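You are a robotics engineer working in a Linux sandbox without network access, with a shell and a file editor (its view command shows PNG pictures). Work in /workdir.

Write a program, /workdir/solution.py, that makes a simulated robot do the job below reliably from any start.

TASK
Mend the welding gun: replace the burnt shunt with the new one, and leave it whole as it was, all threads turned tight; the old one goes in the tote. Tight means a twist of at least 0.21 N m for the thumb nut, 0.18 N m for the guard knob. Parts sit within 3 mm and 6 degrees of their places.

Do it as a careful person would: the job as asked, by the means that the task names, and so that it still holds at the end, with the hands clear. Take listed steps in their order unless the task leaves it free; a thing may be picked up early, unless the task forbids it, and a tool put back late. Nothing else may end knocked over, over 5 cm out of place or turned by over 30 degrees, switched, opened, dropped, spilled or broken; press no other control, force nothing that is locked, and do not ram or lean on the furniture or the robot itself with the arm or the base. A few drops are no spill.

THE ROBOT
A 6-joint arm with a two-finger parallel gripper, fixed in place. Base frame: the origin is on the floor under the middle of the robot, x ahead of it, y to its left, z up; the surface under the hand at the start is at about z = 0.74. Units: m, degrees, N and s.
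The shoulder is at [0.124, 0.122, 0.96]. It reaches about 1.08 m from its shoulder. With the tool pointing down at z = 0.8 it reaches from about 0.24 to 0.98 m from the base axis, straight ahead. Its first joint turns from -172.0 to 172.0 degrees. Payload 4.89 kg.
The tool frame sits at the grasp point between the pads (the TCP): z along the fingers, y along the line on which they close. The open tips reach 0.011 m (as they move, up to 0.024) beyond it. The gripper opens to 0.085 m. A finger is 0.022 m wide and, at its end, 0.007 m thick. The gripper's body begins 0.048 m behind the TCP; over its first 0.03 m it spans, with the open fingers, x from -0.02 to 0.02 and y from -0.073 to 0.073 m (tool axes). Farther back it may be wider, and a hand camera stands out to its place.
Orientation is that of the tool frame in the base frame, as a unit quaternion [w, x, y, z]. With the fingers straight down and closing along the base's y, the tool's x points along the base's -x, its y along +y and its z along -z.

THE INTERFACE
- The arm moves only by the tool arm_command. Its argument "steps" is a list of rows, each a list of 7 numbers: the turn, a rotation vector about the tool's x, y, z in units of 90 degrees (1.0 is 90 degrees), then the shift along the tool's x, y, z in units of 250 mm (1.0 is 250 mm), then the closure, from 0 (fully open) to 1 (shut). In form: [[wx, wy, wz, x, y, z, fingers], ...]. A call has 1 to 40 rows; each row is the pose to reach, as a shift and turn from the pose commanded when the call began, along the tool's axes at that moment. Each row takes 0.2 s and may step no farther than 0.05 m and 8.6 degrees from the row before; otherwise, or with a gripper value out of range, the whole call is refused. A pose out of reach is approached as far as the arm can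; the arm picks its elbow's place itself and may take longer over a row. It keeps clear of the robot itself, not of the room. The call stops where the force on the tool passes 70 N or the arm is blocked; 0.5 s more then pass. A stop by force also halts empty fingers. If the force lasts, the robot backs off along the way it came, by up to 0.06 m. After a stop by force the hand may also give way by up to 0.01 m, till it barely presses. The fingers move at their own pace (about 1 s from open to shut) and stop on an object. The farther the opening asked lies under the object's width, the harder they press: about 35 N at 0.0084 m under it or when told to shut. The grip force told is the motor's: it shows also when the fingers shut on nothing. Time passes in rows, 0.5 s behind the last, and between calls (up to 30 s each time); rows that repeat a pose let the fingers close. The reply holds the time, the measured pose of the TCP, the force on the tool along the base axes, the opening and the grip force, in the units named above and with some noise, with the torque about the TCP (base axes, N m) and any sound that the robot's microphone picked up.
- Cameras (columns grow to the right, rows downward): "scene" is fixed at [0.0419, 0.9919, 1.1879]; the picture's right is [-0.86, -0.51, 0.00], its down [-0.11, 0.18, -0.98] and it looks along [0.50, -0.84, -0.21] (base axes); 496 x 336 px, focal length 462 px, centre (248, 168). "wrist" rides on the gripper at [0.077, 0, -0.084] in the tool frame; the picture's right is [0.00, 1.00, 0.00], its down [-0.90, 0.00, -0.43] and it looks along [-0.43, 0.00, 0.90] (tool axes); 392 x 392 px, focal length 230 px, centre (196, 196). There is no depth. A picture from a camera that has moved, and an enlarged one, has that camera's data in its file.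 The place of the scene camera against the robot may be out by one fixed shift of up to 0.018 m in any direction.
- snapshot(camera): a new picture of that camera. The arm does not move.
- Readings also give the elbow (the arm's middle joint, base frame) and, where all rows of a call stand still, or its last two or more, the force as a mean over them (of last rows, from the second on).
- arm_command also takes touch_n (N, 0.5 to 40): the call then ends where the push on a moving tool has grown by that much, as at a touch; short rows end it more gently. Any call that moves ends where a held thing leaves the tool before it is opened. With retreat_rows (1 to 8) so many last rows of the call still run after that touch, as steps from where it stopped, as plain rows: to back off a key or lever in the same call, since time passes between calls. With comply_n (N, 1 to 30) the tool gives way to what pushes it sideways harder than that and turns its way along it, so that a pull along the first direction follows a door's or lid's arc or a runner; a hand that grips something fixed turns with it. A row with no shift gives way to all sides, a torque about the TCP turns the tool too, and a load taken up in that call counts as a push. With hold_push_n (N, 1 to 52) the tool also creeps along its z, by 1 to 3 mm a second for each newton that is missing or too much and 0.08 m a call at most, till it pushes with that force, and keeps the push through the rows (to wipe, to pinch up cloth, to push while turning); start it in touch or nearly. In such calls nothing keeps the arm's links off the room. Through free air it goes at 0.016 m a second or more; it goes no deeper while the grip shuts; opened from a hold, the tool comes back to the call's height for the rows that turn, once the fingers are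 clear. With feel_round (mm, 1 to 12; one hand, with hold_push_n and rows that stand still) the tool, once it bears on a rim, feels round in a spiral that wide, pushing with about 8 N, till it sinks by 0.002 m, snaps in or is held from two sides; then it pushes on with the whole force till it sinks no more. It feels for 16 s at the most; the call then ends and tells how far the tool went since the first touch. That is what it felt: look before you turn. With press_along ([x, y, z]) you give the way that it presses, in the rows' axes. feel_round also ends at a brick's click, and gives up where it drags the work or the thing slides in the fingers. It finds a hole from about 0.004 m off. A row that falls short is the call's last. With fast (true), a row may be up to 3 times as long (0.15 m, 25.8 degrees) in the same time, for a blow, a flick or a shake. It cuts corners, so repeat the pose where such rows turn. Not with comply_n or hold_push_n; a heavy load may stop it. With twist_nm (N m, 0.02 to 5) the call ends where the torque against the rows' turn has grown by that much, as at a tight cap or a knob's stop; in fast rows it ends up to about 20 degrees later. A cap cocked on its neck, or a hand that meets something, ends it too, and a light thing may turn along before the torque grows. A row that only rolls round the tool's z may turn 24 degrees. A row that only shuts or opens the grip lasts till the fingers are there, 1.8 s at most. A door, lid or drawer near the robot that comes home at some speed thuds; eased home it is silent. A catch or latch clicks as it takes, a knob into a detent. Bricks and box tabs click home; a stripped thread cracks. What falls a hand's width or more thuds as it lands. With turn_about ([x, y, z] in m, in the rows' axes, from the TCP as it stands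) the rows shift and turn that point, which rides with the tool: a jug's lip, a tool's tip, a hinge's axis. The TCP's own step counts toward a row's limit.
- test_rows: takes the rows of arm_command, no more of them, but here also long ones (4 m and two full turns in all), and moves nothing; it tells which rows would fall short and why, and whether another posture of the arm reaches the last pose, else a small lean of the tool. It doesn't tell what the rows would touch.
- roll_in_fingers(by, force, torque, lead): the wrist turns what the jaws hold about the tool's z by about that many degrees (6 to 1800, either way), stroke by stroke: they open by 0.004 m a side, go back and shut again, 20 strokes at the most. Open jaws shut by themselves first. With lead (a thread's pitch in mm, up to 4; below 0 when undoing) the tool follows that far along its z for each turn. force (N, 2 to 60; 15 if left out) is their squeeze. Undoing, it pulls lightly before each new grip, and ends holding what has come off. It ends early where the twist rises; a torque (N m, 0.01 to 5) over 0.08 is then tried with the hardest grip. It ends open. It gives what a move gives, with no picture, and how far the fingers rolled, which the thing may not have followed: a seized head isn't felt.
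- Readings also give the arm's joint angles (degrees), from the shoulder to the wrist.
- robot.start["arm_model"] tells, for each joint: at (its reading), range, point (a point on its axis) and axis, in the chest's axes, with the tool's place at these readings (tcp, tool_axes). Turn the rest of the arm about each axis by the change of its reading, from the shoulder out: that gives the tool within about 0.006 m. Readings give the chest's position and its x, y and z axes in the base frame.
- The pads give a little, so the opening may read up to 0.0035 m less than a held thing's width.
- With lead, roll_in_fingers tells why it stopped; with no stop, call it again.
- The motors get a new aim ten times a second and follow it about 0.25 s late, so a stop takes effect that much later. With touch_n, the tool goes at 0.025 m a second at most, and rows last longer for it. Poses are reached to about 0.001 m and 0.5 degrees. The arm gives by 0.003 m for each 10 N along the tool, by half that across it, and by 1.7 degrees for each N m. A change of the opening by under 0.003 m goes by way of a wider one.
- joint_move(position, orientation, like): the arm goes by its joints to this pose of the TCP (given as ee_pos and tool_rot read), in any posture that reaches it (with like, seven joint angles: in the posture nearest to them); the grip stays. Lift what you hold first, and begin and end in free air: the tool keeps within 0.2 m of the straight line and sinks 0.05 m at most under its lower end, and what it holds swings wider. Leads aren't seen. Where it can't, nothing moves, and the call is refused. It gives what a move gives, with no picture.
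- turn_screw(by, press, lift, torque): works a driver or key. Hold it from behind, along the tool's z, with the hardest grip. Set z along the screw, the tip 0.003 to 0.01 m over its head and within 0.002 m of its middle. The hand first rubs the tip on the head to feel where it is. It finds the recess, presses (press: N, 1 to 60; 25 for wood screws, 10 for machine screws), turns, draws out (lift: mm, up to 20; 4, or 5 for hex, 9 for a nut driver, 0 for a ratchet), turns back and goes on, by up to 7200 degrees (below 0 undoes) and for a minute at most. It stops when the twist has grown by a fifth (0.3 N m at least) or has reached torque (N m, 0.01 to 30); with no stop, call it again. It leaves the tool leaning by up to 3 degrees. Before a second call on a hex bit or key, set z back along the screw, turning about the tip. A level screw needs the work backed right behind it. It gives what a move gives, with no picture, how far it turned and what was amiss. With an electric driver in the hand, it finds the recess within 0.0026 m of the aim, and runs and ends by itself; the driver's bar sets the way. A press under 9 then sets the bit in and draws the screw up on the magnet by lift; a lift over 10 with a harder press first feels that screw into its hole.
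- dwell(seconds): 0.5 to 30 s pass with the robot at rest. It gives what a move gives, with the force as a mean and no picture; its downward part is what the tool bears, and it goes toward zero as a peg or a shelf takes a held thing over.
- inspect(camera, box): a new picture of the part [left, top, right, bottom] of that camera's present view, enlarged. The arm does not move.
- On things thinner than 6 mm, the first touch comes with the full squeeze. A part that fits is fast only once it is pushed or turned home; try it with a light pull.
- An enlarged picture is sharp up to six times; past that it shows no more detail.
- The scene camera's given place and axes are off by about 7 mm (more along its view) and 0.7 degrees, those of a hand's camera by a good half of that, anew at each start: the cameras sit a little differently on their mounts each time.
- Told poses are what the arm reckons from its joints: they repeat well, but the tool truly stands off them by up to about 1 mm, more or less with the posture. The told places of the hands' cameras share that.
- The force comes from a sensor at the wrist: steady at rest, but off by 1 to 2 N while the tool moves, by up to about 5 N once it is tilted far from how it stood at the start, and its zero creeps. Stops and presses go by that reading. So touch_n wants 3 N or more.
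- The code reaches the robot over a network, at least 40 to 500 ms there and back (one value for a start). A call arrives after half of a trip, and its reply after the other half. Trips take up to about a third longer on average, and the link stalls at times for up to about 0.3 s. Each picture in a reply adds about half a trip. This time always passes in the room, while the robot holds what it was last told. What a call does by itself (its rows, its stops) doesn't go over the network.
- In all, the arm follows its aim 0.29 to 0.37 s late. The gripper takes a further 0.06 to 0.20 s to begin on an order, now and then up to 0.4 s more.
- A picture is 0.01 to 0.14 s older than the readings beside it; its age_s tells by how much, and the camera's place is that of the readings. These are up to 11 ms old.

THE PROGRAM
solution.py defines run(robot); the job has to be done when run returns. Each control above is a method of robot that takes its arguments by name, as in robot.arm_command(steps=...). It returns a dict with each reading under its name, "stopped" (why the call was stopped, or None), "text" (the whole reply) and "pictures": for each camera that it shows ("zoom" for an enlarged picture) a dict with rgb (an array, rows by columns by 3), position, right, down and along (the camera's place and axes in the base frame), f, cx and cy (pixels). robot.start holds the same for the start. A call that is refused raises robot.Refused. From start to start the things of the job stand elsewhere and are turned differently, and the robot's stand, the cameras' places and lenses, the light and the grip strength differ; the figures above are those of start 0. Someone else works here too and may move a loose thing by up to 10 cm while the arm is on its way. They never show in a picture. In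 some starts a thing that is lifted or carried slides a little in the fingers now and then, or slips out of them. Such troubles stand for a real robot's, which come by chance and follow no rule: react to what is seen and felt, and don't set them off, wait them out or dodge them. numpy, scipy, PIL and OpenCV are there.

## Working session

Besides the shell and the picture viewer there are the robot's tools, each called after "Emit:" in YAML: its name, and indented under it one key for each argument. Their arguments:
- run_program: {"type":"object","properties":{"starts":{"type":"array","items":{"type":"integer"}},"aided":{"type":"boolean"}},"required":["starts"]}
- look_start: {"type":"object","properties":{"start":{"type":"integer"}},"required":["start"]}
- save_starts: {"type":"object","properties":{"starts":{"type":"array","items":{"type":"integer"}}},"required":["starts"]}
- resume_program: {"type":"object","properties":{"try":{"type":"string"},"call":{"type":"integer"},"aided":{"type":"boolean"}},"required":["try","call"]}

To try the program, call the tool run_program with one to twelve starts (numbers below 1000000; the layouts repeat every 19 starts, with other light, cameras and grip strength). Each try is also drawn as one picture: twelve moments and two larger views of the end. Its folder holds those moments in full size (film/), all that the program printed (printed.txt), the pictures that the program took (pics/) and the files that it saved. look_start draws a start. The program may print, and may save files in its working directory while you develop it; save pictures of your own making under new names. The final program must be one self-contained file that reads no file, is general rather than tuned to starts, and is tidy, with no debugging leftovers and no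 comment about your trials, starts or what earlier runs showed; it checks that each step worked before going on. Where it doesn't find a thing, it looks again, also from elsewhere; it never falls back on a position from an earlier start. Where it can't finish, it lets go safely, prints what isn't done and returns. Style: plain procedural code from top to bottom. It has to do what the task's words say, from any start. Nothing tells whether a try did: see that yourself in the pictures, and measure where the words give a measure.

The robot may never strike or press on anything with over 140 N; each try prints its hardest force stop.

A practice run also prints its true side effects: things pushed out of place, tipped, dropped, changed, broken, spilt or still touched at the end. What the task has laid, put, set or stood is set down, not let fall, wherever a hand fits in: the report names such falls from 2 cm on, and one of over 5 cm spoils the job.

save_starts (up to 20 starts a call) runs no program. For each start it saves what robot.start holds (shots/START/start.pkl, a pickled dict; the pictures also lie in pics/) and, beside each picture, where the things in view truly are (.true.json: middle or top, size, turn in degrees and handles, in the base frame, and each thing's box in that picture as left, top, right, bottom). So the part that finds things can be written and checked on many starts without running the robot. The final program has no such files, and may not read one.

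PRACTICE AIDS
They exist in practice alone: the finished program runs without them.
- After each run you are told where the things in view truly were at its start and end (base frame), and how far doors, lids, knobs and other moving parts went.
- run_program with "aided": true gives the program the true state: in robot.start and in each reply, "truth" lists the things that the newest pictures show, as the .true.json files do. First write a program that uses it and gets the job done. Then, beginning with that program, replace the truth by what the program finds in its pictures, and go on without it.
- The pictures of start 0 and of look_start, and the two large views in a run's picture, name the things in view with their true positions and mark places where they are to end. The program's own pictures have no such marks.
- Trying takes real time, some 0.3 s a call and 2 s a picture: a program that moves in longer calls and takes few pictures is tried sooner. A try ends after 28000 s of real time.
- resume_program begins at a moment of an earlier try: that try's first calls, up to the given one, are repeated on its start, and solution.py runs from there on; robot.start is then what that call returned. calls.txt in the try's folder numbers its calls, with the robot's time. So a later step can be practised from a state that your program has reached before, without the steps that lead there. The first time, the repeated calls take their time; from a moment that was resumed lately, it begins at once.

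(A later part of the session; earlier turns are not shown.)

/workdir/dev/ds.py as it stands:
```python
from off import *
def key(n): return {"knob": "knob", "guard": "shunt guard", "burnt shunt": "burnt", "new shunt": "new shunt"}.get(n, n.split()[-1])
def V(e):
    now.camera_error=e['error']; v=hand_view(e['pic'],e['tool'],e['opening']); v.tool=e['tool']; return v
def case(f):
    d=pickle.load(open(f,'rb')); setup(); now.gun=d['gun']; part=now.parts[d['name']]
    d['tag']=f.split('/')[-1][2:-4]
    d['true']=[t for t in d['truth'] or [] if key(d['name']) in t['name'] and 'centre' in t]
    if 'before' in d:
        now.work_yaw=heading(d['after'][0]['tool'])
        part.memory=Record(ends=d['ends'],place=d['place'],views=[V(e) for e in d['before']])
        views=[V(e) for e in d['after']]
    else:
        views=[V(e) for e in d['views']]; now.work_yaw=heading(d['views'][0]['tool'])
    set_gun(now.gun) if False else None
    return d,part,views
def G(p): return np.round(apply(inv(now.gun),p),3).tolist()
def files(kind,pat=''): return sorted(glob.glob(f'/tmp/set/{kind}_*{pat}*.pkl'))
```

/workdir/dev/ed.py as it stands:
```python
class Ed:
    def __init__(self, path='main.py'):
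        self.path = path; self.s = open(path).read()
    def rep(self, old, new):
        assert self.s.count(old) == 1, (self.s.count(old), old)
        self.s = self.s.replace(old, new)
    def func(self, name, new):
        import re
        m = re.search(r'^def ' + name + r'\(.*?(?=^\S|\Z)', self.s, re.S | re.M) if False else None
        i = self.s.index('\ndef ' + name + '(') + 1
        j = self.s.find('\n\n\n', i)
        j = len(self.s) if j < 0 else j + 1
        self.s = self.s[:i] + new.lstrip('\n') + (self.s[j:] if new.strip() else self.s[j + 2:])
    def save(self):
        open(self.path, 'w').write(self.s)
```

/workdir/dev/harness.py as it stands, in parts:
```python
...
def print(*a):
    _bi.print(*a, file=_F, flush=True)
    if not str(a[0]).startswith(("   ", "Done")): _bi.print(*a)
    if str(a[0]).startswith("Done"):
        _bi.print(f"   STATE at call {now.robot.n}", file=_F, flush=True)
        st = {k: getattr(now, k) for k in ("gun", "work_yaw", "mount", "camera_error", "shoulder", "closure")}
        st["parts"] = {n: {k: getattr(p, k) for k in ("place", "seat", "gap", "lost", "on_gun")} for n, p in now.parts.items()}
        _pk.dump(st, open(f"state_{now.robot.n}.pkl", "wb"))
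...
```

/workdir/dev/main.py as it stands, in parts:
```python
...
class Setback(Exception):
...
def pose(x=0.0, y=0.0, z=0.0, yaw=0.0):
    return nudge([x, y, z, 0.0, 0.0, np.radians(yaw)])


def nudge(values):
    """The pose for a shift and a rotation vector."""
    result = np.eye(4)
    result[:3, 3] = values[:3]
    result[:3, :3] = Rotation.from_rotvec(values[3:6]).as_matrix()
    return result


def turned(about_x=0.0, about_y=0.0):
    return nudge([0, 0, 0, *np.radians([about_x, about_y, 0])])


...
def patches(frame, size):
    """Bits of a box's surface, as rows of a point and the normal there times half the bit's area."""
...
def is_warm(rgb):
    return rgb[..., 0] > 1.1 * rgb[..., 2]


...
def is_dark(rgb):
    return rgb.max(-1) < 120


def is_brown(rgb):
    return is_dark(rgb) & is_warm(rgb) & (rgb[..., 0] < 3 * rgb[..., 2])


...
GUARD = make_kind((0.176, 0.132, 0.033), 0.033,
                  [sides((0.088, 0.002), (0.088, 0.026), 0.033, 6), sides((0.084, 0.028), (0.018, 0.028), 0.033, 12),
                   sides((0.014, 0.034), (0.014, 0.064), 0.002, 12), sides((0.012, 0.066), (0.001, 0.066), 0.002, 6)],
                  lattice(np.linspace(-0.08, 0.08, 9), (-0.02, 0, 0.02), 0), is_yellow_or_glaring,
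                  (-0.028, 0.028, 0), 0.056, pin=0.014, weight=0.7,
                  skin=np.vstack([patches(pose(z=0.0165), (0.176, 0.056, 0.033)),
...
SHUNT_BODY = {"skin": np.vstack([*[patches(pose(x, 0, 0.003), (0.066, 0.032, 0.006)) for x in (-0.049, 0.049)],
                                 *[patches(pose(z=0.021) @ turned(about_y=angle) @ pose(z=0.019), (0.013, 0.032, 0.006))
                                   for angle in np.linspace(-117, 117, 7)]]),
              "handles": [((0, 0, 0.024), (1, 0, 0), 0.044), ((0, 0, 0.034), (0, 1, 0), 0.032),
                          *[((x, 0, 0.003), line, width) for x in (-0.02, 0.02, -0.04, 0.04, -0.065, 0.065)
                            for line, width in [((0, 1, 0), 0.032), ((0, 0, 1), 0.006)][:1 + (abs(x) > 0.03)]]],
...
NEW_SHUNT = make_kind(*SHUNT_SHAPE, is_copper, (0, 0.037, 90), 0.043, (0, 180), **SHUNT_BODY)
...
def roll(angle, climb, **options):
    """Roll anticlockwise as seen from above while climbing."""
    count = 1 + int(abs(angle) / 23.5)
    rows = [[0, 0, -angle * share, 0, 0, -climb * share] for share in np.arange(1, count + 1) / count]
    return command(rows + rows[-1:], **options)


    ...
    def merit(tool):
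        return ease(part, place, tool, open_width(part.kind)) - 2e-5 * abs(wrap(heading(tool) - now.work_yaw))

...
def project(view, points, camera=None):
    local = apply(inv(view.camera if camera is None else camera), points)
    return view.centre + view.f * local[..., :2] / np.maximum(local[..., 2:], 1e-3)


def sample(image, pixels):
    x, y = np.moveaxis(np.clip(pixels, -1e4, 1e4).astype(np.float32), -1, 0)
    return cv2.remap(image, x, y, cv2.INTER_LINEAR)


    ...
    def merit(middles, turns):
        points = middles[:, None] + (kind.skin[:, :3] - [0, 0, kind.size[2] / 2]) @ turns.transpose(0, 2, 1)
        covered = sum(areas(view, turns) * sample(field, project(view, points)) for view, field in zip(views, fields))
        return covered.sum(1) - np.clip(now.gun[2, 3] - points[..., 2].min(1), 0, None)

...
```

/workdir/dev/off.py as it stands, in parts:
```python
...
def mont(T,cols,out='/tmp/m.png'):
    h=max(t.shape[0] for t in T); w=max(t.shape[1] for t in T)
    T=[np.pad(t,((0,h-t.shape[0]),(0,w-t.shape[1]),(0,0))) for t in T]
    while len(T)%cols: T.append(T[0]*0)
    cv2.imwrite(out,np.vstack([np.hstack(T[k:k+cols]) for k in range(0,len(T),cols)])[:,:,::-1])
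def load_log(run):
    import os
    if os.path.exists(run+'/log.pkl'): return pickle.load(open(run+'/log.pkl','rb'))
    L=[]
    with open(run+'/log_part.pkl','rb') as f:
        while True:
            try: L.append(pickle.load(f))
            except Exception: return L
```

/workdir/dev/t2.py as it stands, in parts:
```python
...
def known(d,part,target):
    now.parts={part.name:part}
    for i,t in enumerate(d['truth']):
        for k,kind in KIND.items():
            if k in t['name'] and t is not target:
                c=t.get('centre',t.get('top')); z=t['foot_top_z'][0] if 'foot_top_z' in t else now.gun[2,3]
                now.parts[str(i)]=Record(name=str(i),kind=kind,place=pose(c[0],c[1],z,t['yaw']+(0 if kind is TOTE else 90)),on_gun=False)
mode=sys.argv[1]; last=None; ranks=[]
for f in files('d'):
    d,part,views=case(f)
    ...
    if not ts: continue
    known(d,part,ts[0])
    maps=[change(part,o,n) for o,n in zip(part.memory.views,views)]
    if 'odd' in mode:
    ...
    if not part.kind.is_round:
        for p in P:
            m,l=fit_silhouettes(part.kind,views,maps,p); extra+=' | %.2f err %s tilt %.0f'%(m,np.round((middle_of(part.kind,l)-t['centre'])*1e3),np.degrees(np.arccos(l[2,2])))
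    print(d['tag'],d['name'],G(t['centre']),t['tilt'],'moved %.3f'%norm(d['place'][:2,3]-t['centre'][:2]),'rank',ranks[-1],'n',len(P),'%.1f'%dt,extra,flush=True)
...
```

View /tmp/m.png

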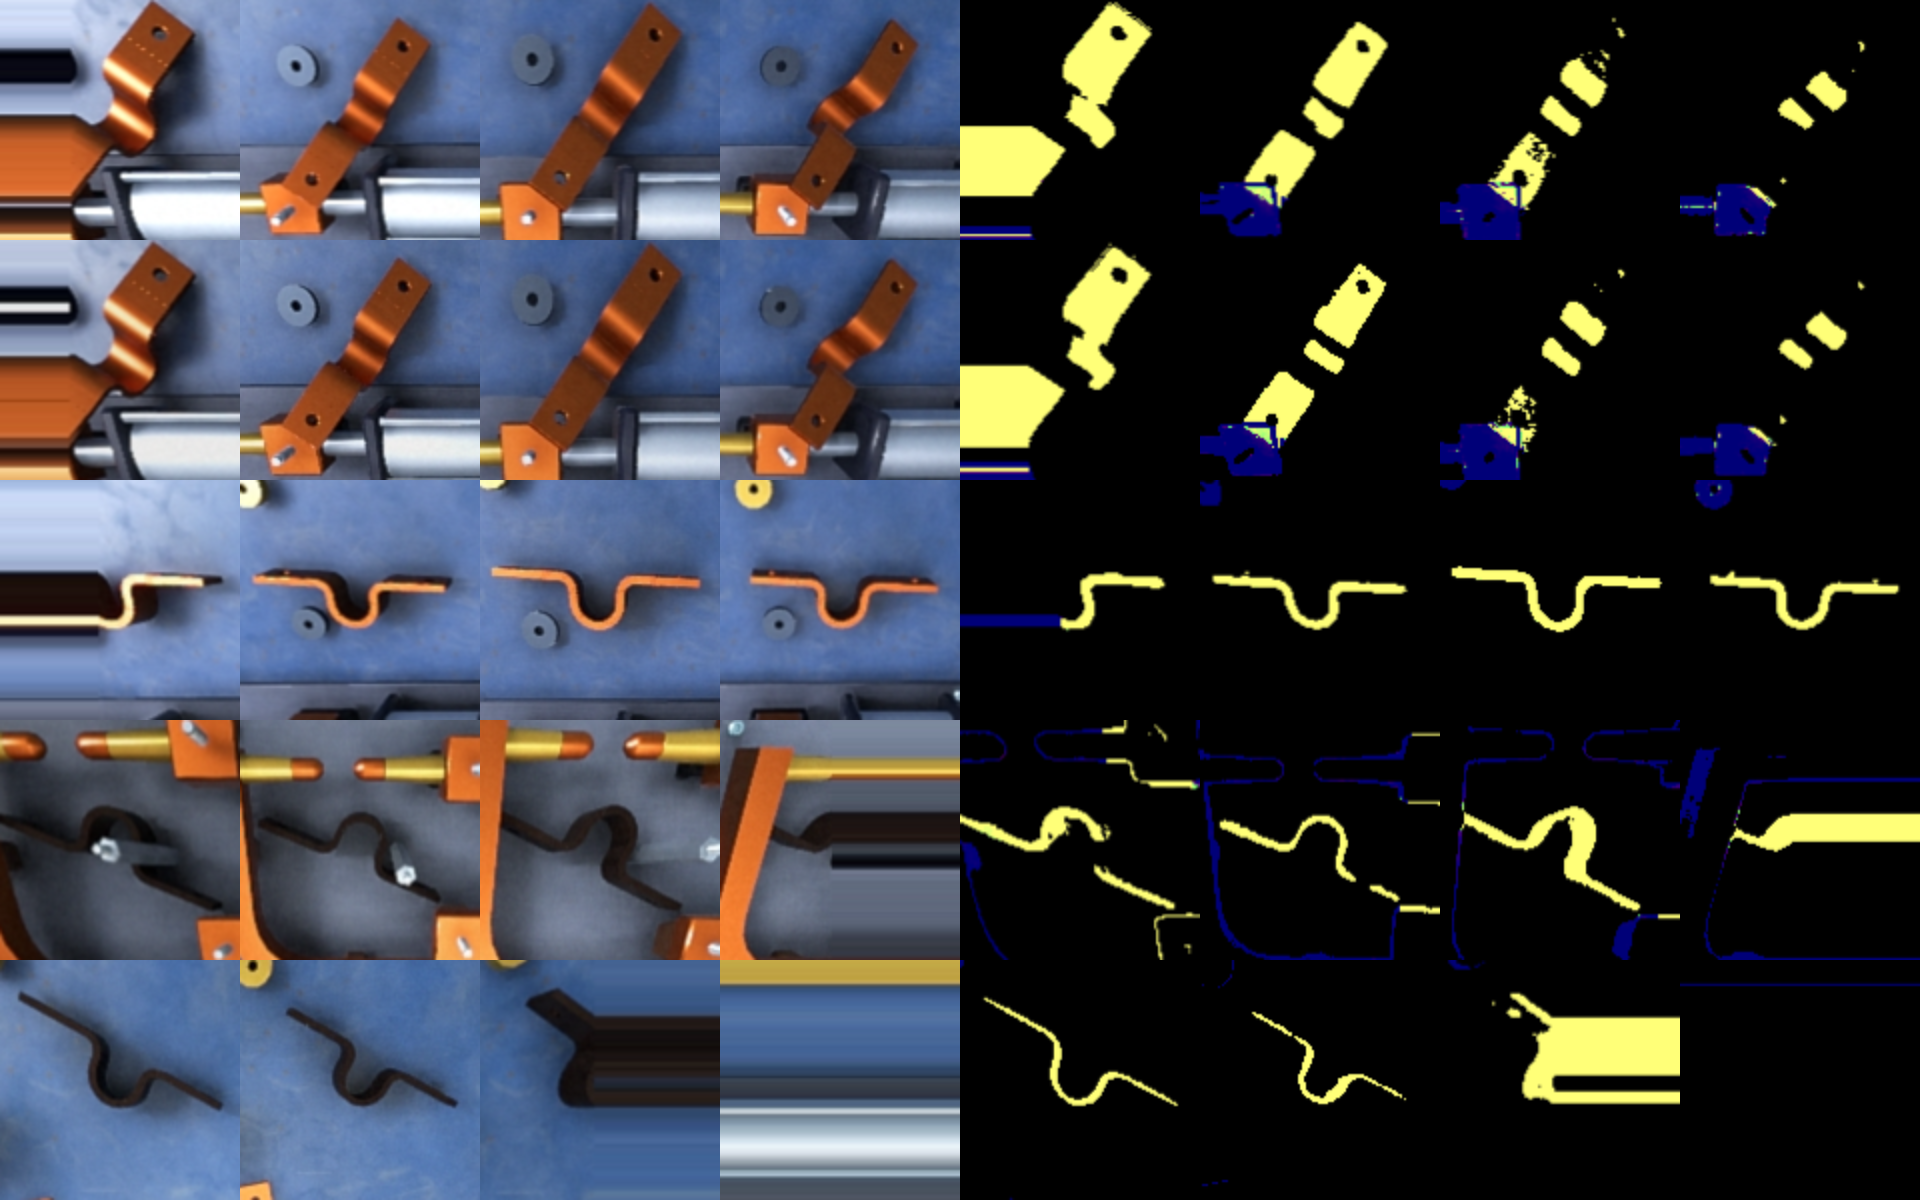

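```bash
cd /workdir/dev; cat > t3.py <<'EOF'
from ds import *
for tag in ['037s35_18','037s35_03','037s31_24','037s31_03','034s1_04','034s1_03','036s24_04']:
    d,part,views=case(f'/tmp/set/d_{tag}.pkl'); c=np.array(d['true'][0]['centre'])
    v=views[1]; x,y=project(v,c).astype(int); im=v.image[max(0,y-40):y+40,max(0,x-50):x+50].reshape(-1,3)
    im=im[np.argsort(im.max(1))]
    print(tag,d['name'],[np.round(im[int(q*len(im)):int(q*len(im))+20].mean(0)).astype(int).tolist() for q in (0.002,0.01,0.03,0.06,0.1,0.15,0.25,0.5)])
d,part,views=case('/tmp/set/d_037s35_18.pkl'); t=d['true'][0]; print(t)
v=views[2]; c=np.array(t['centre']); 
yaw=np.radians(t['yaw']+90); ax=np.array([np.cos(yaw),np.sin(yaw),0]); ay=np.array([-ax[1],ax[0],0])
g=c+[0,0,0.016]+np.arange(-.09,.09,.0002)[None,:,None]*ax+np.arange(-.03,.03,.0002)[:,None,None]*ay
im=np.clip(sample(v.image,project(v,g)),0,255).astype('u1')
im[::50]=255; im[:,::50]=255
mont([im],1)
EOF
python t3.py
```

```text
037s35_18 new shunt [[16, 9, 9], [20, 11, 10], [28, 20, 22], [45, 29, 32], [66, 68, 87], [79, 85, 109], [84, 101, 138], [95, 120, 169]]
037s35_03 new shunt [[10, 8, 13], [17, 18, 27], [31, 31, 41], [41, 41, 52], [48, 50, 64], [60, 58, 70], [78, 63, 71], [105, 100, 121]]
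037s31_24 burnt shunt [[16, 13, 14], [23, 19, 22], [34, 28, 32], [38, 33, 35], [49, 56, 70], [59, 75, 100], [70, 93, 130], [78, 109, 157]]
037s31_03 burnt shunt [[12, 10, 11], [18, 15, 18], [29, 24, 24], [34, 29, 30], [40, 39, 43], [46, 49, 56], [56, 60, 69], [80, 84, 95]]
034s1_04 burnt shunt [[6, 6, 9], [9, 8, 10], [12, 10, 12], [19, 20, 27], [58, 48, 49], [64, 69, 76], [94, 109, 131], [131, 160, 202]]
034s1_03 burnt shunt [[20, 16, 18], [28, 24, 25], [38, 35, 36], [48, 42, 43], [55, 44, 43], [64, 51, 51], [79, 78, 85], [98, 103, 116]]
036s24_04 new shunt [[32, 14, 17], [57, 44, 48], [82, 78, 92], [97, 100, 127], [107, 118, 154], [119, 133, 173], [131, 147, 194], [133, 159, 220]]
{'name': 'new shunt', 'centre': [0.395, 0.404, 0.756], 'size': [0.032, 0.164, 0.043], 'yaw': 41.0, 'tilt': 90, 'foot_top_z': [0.74, 0.772]}
```

View /tmp/m.png

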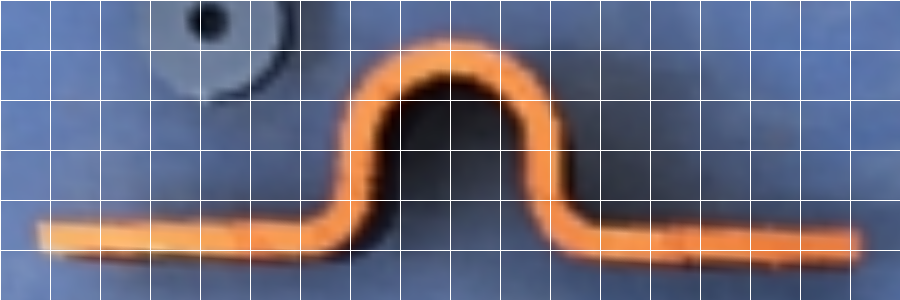

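```bash
cd /workdir/dev; cat > e4.py <<'EOF'
from ed import Ed
e = Ed()
e.rep('''def drum_met(''', '''def bent_strip(bends, width, thickness):
    """The surface of a strip along a line of x and z, and along that line's mirror image."""
    line = [(-x, z) for x, z in bends] + bends[::-1]
    return np.vstack([patches(pose((x0 + x1) / 2, 0, (z0 + z1) / 2)
                              @ turned(about_y=np.degrees(np.arctan2(z0 - z1, x1 - x0))),
                              (np.hypot(x1 - x0, z1 - z0), width, thickness))
                      for (x0, z0), (x1, z1) in zip(line, line[1:])])


def drum_met(''')
e.rep('''SHUNT_BODY = {"skin": np.vstack([*[patches(pose(x, 0, 0.003), (0.066, 0.032, 0.006)) for x in (-0.049, 0.049)],
                                 *[patches(pose(z=0.021) @ turned(about_y=angle) @ pose(z=0.019), (0.013, 0.032, 0.006))
                                   for angle in np.linspace(-117, 117, 7)]]),
''', '''SHUNT_BODY = {"skin": bent_strip([(0.082, 0.003), (0.026, 0.003), (0.0185, 0.012), (0.0185, 0.026), (0.008, 0.039)],
                                 0.032, 0.006),
''')
e.rep('''def is_brown(rgb):
    return is_dark(rgb) & is_warm(rgb) & (rgb[..., 0] < 3 * rgb[..., 2])''', '''def is_sooty(rgb):
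    return is_dark(rgb) & is_warm(rgb) & (rgb[..., 0] < 3 * rgb[..., 2]) | (rgb.max(-1) < 40)''')
e.rep("tint=is_brown", "tint=is_sooty")
e.rep("0.043, (0, 180), **SHUNT_BODY)\nBURNT", "0.043, (0, 180), tint=is_warm, **SHUNT_BODY)\nBURNT")
e.func("best_pose", '''
def best_pose(kind, merit, bounds, rolls):
    """The greatest merit and its pose, within bounds on a part's middle, pitch and yaw, and in any range of roll."""
    def cost(values):
        return -merit(values[:3].T, Rotation.from_euler("xyz", values[[5, 3, 4]].T, degrees=True).as_matrix())

    best = min((differential_evolution(cost, [*bounds, span], popsize=30, maxiter=150, tol=0.001, seed=seed,
                                       polish=False, vectorized=True, updating="deferred")
                for seed, span in enumerate(rolls)), key=lambda result: result.fun)
    turn = Rotation.from_euler("xyz", best.x[[5, 3, 4]], degrees=True).as_rotvec()
    return -best.fun, nudge([*best.x[:3], *turn]) @ pose(z=-kind.size[2] / 2)
''')
e.rep('''heights, (-180, 180), (-60, 60), (-20, 200)]
    best, lying = best_pose(kind, merit, bounds)''', '''heights, (-60, 60), (-20, 200)]
    best, lying = best_pose(kind, merit, bounds, [(roll_by - 40, roll_by + 40) for roll_by in range(0, 360, 45)])''')
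e.rep('''heights, (0, 90 if kind.two_faced else 180), (0, 0),
              (-230, 230)]
    return best_pose(kind, merit, bounds)''', '''heights, (0, 0), (-230, 230)]
    return best_pose(kind, merit, bounds, [(0, 90 if kind.two_faced else 180)] * 6)''')
e.save()
EOF
python e4.py; python - <<'EOF'
import re
s=open('t2.py').read()
s=s.replace("for f in files('d'):","import os\nPART=int(os.environ.get('PART',0)); cnt=0\nfor f in files('d'):")
s=s.replace("    known(d,part,ts[0])\n","    cnt+=1\n    if 'PART' in os.environ and cnt%2!=PART: continue\n    known(d,part,ts[0])\n")
s=s.replace("for p in P:\n","for p in P[:1]:\n            t1=time.time()\n").replace("tilt %.0f'%(m,","tilt %.0f %.0fs'%(m,").replace("np.degrees(np.arccos(l[2,2])))","np.degrees(np.arccos(l[2,2])),time.time()-t1)")
open('t2.py','w').write(s)
EOF
export OMP_NUM_THREADS=1 OPENBLAS_NUM_THREADS=1; python -c "import main; print(main.NEW_SHUNT.skin.shape, main.GUARD.skin.shape)"; ( PART=0 timeout 570 python t2.py big > /tmp/b.txt &  PART=1 timeout 570 python t2.py big > /tmp/c.txt; wait); sort /tmp/b.txt /tmp/c.txt | cut -c1-170
```

```text
(198, 6) (236, 6)
033s1_00 burnt shunt [0.029, -0.145, 0.031] 154 moved 0.148 rank 0 n 1 0.7  | 0.70 err [-2. -2. -2.] tilt 156 5s
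033s1_01 new shunt [-0.0, 0.059, 0.107] 38 moved 0.273 rank 0 n 1 0.6  | 0.67 err [ 0. -4. -4.] tilt 32 4s
033s1_02 guard [-0.128, 0.026, 0.062] 31 moved 0.183 rank 0 n 1 0.6  | 0.99 err [-1. -3. -2.] tilt 27 3s
034s1_00 burnt shunt [0.048, -0.295, 0.056] 0 moved 0.298 rank 0 n 1 0.5  | 0.72 err [-3. -2.  0.] tilt 3 4s
034s1_01 burnt shunt [0.026, -0.127, 0.067] 27 moved 0.304 rank 0 n 1 0.5  | 0.85 err [-1. -2. -2.] tilt 28 4s
034s1_02 burnt shunt [0.038, -0.235, 0.021] 0 moved 0.253 rank 0 n 1 0.5  | 0.61 err [-1. -7.  2.] tilt 6 5s
034s1_03 burnt shunt [0.012, -0.084, 0.026] 90 moved 0.153 rank 0 n 1 0.6  | 0.88 err [-1. -2. -2.] tilt 91 5s
034s1_04 burnt shunt [-0.189, -0.319, 0.016] 90 moved 0.289 rank 0 n 1 0.4  | 0.62 err [-2. -2.  0.] tilt 88 6s
034s1_05 burnt shunt [0.011, -0.029, 0.031] 154 moved 0.372 rank 0 n 1 0.5  | 0.73 err [-1. -0. -1.] tilt 154 4s
035s10_00 burnt shunt [-0.004, -0.1, 0.031] 0 moved 0.099 rank 0 n 1 0.4  | 0.65 err [ 1. -1.  1.] tilt 7 5s
035s10_01 new shunt [-0.0, 0.026, 0.091] 0 moved 0.279 rank 0 n 1 0.4  | 0.57 err [-2.  0. -4.] tilt 10 4s
035s11_15 guard [-0.122, -0.319, 0.017] 0 moved 0.008 rank 0 n 1 0.4  | 0.75 err [ 0. -2.  1.] tilt 1 4s
035s12_01 guard [-0.274, 0.139, 0.016] 0 moved 0.004 rank 0 n 1 0.4  | 0.70 err [5. 1. 4.] tilt 8 5s
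035s12_02 guard [-0.019, 0.001, 0.103] 12 moved 0.290 rank 0 n 2 0.5  | 0.80 err [ 3. -0. -9.] tilt 13 4s
035s14_00 guard [-0.237, 0.037, 0.016] 180 moved 0.108 rank 0 n 1 0.7  | 0.78 err [ 1.  2. 11.] tilt 178 4s
035s14_01 guard [-0.269, 0.126, 0.016] 180 moved 0.095 rank 0 n 1 0.4  | 0.86 err [-2. -4.  8.] tilt 176 4s
035s14_02 guard [-0.273, 0.125, 0.016] 180 moved 0.001 rank 0 n 1 0.4  | 0.88 err [-1. -3.  9.] tilt 32 4s
035s2_00 burnt shunt [0.129, -0.315, 0.024] 2 moved 0.340 rank 0 n 1 0.4  | 0.75 err [-0. -6. -2.] tilt 6 5s
035s2_02 guard [-0.184, 0.141, 0.016] 180 moved 0.069 rank 0 n 1 0.4  | 0.97 err [ 2. -1.  4.] tilt 177 4s
035s2_03 guard [-0.249, 0.146, 0.016] 180 moved 0.066 rank 0 n 1 0.5  | 0.99 err [ 1. -2.  5.] tilt 178 4s
035s2_04 guard [-0.253, 0.15, 0.016] 180 moved 0.008 rank 0 n 1 0.5  | 0.99 err [ 1. -2.  3.] tilt 178 4s
035s2_05 guard [-0.253, 0.152, 0.016] 180 moved 0.004 rank 0 n 1 0.5  | 0.95 err [-1. -2.  8.] tilt 24 4s
035s2_06 guard [-0.254, 0.148, 0.016] 180 moved 0.001 rank 0 n 1 0.6  | 0.95 err [ 0. -3.  8.] tilt 25 4s
035s2_07 guard [-0.251, 0.161, 0.016] 180 moved 0.002 rank 0 n 1 0.4  | 0.78 err [ 6. -1.  6.] tilt 175 5s
036s19_07 guard [-0.071, 0.321, 0.016] 0 moved 0.002 rank 0 n 1 0.4  | 0.75 err [-3. -3.  2.] tilt 1 5s
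036s20_00 new shunt [0.002, 0.031, 0.057] 170 moved 0.299 rank 0 n 1 0.5  | 0.59 err [-8. -7.  0.] tilt 170 4s
036s20_05 guard [-0.072, 0.035, 0.092] 30 moved 0.223 rank 0 n 2 0.4  | 0.94 err [-3. -6. -3.] tilt 29 4s
036s20_06 guard [-0.265, 0.146, 0.017] 0 moved 0.228 rank 0 n 2 0.5  | 0.94 err [ 1. -2.  3.] tilt 12 4s
036s21_00 guard [-0.107, 0.273, 0.016] 180 moved 0.183 rank 0 n 1 0.6  | 0.70 err [ 3. -3.  8.] tilt 175 5s
036s21_02 guard [-0.252, 0.157, 0.019] 178 moved 0.183 rank 0 n 2 0.4  | 0.86 err [-0. -2.  5.] tilt 28 5s
036s21_03 guard [-0.283, 0.181, 0.016] 180 moved 0.197 rank 0 n 2 0.4  | 0.80 err [5. 1. 6.] tilt 175 5s
036s21_04 guard [-0.294, 0.281, 0.016] 0 moved 0.103 rank 0 n 1 0.4  | 1.00 err [ 1. -2.  9.] tilt 17 4s
036s22_06 new shunt [-0.253, -0.072, 0.017] 90 moved 0.433 rank 9 n 0 0.3 
036s23_00 guard [-0.157, -0.21, 0.016] 0 moved 0.114 rank 0 n 1 0.6  | 0.69 err [-0.  1.  5.] tilt 7 4s
036s23_01 guard [-0.13, -0.321, 0.016] 0 moved 0.114 rank 0 n 1 0.3  | 0.98 err [-4.  2.  9.] tilt 17 4s
036s23_06 guard [-0.103, -0.385, 0.016] 180 moved 0.070 rank 0 n 1 0.6  | 0.49 err [ 2.  1. 16.] tilt 37 5s
036s23_07 guard [-0.143, -0.272, 0.016] 0 moved 0.125 rank 0 n 1 0.3  | 0.99 err [-2. -3.  7.] tilt 16 4s
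036s24_04 new shunt [-0.181, 0.05, 0.015] 90 moved 0.049 rank 0 n 1 0.4  | 0.63 err [-1. -2.  7.] tilt 113 6s
036s24_05 new shunt [-0.287, 0.113, 0.02] 0 moved 0.101 rank 0 n 1 0.4  | 1.00 err [ 0. -2.  2.] tilt 2 5s
036s24_06 new shunt [-0.252, -0.281, 0.015] 90 moved 0.396 rank 0 n 1 0.5  | 0.30 err [ 1. -2.  2.] tilt 94 7s
036s24_09 guard [-0.01, 0.32, 0.015] 0 moved 0.000 rank 9 n 1 0.6  | 0.35 err [  15. -114.   84.] tilt 42 8s
036s25_01 new shunt [-0.205, -0.263, 0.016] 90 moved 0.552 rank 9 n 0 0.4 
036s26_08 new shunt [-0.249, -0.17, 0.021] 0 moved 0.559 rank 9 n 0 0.5 
036s26_10 guard [-0.16, 0.06, 0.062] 36 moved 0.136 rank 0 n 1 0.5  | 0.99 err [ 2. -3. -7.] tilt 28 3s
036s26_11 guard [-0.27, 0.142, 0.016] 0 moved 0.142 rank 0 n 1 0.6  | 0.99 err [ 0. -2.  7.] tilt 20 4s
036s28_01 guard [-0.229, 0.13, 0.015] 0 moved 0.042 rank 0 n 1 0.5  | 0.92 err [ 1. -2.  5.] tilt 11 4s
036s28_06 new shunt [-0.213, -0.24, 0.015] 90 moved 0.648 rank 9 n 2 0.4  | 0.13 err [ 37. 372.  54.] tilt 86 7s
036s30_02 guard [-0.086, -0.306, 0.016] 180 moved 0.045 rank 0 n 1 0.5  | 0.59 err [ 0. -4.  7.] tilt 174 5s
036s30_03 guard [-0.139, -0.298, 0.016] 0 moved 0.052 rank 0 n 1 0.5  | 1.00 err [-1. -2.  8.] tilt 21 4s
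036s30_04 guard [-0.032, -0.114, 0.064] 150 moved 0.227 rank 0 n 1 0.4  | 0.51 err [ 2. -3.  2.] tilt 157 5s
036s30_05 guard [-0.131, -0.315, 0.016] 180 moved 0.226 rank 0 n 2 0.5  | 0.76 err [-2. -2.  7.] tilt 173 5s
036s30_06 guard [-0.144, -0.297, 0.016] 0 moved 0.020 rank 0 n 1 0.6  | 1.00 err [-0. -2.  8.] tilt 18 4s
036s30_07 guard [-0.024, -0.142, 0.068] 28 moved 0.207 rank 0 n 1 0.5  | 0.86 err [ 1.  2. -9.] tilt 12 4s
036s30_08 guard [-0.13, -0.317, 0.016] 0 moved 0.204 rank 0 n 2 0.5  | 0.92 err [-2. -2.  6.] tilt 6 4s
036s30_09 guard [-0.078, 0.014, -0.724] 0 moved 0.338 rank 9 n 0 0.5 
037s31_00 burnt shunt [0.0, 0.001, 0.091] 0 moved 0.001 rank 0 n 1 0.7  | 0.68 err [-1. -1. -5.] tilt 2 4s
037s31_03 burnt shunt [-0.01, -0.085, 0.026] 90 moved 0.085 rank 0 n 1 0.4  | 0.48 err [-1. -2. -3.] tilt 123 5s
037s31_24 burnt shunt [-0.104, 0.333, 0.016] 90 moved 0.442 rank 0 n 1 0.7  | 0.44 err [-1. -3. -0.] tilt 89 7s
037s31_51 burnt shunt [-0.186, 0.335, 0.021] 0 moved 0.061 rank 0 n 1 0.6  | 0.95 err [-1. -5.  2.] tilt 2 5s
037s32_00 guard [-0.165, -0.253, 0.016] 0 moved 0.302 rank 0 n 2 0.4  | 0.73 err [ 6. -0.  2.] tilt 3 4s
037s35_00 guard [-0.205, -0.15, 0.018] 1 moved 0.254 rank 0 n 2 0.6  | 0.89 err [1. 1. 1.] tilt 7 5s
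037s35_02 burnt shunt [-0.001, 0.001, 0.091] 0 moved 0.001 rank 0 n 1 0.3  | 0.59 err [ 2. -2. -3.] tilt 1 4s
037s35_03 new shunt [-0.128, 0.051, 0.024] 153 moved 0.155 rank 0 n 1 0.5  | 0.94 err [-1. -2. -3.] tilt 154 5s
037s35_14 new shunt [-0.178, 0.267, 0.021] 165 moved 0.210 rank 0 n 2 0.4  | 0.96 err [ 1. -2.  0.] tilt 164 5s
037s35_18 new shunt [-0.195, 0.057, 0.016] 90 moved 0.208 rank 0 n 1 0.5  | 0.68 err [ 2. -2.  5.] tilt 106 5s
037s35_24 new shunt [-0.136, 0.334, 0.021] 0 moved 0.290 rank 0 n 1 0.5  | 0.85 err [ 1. -4.  1.] tilt 6 5s
['big'] [28  0  0  0  0  0  0  0  0  5]
['big'] [32  0  0  0  0  0  0  0  0  1]
```

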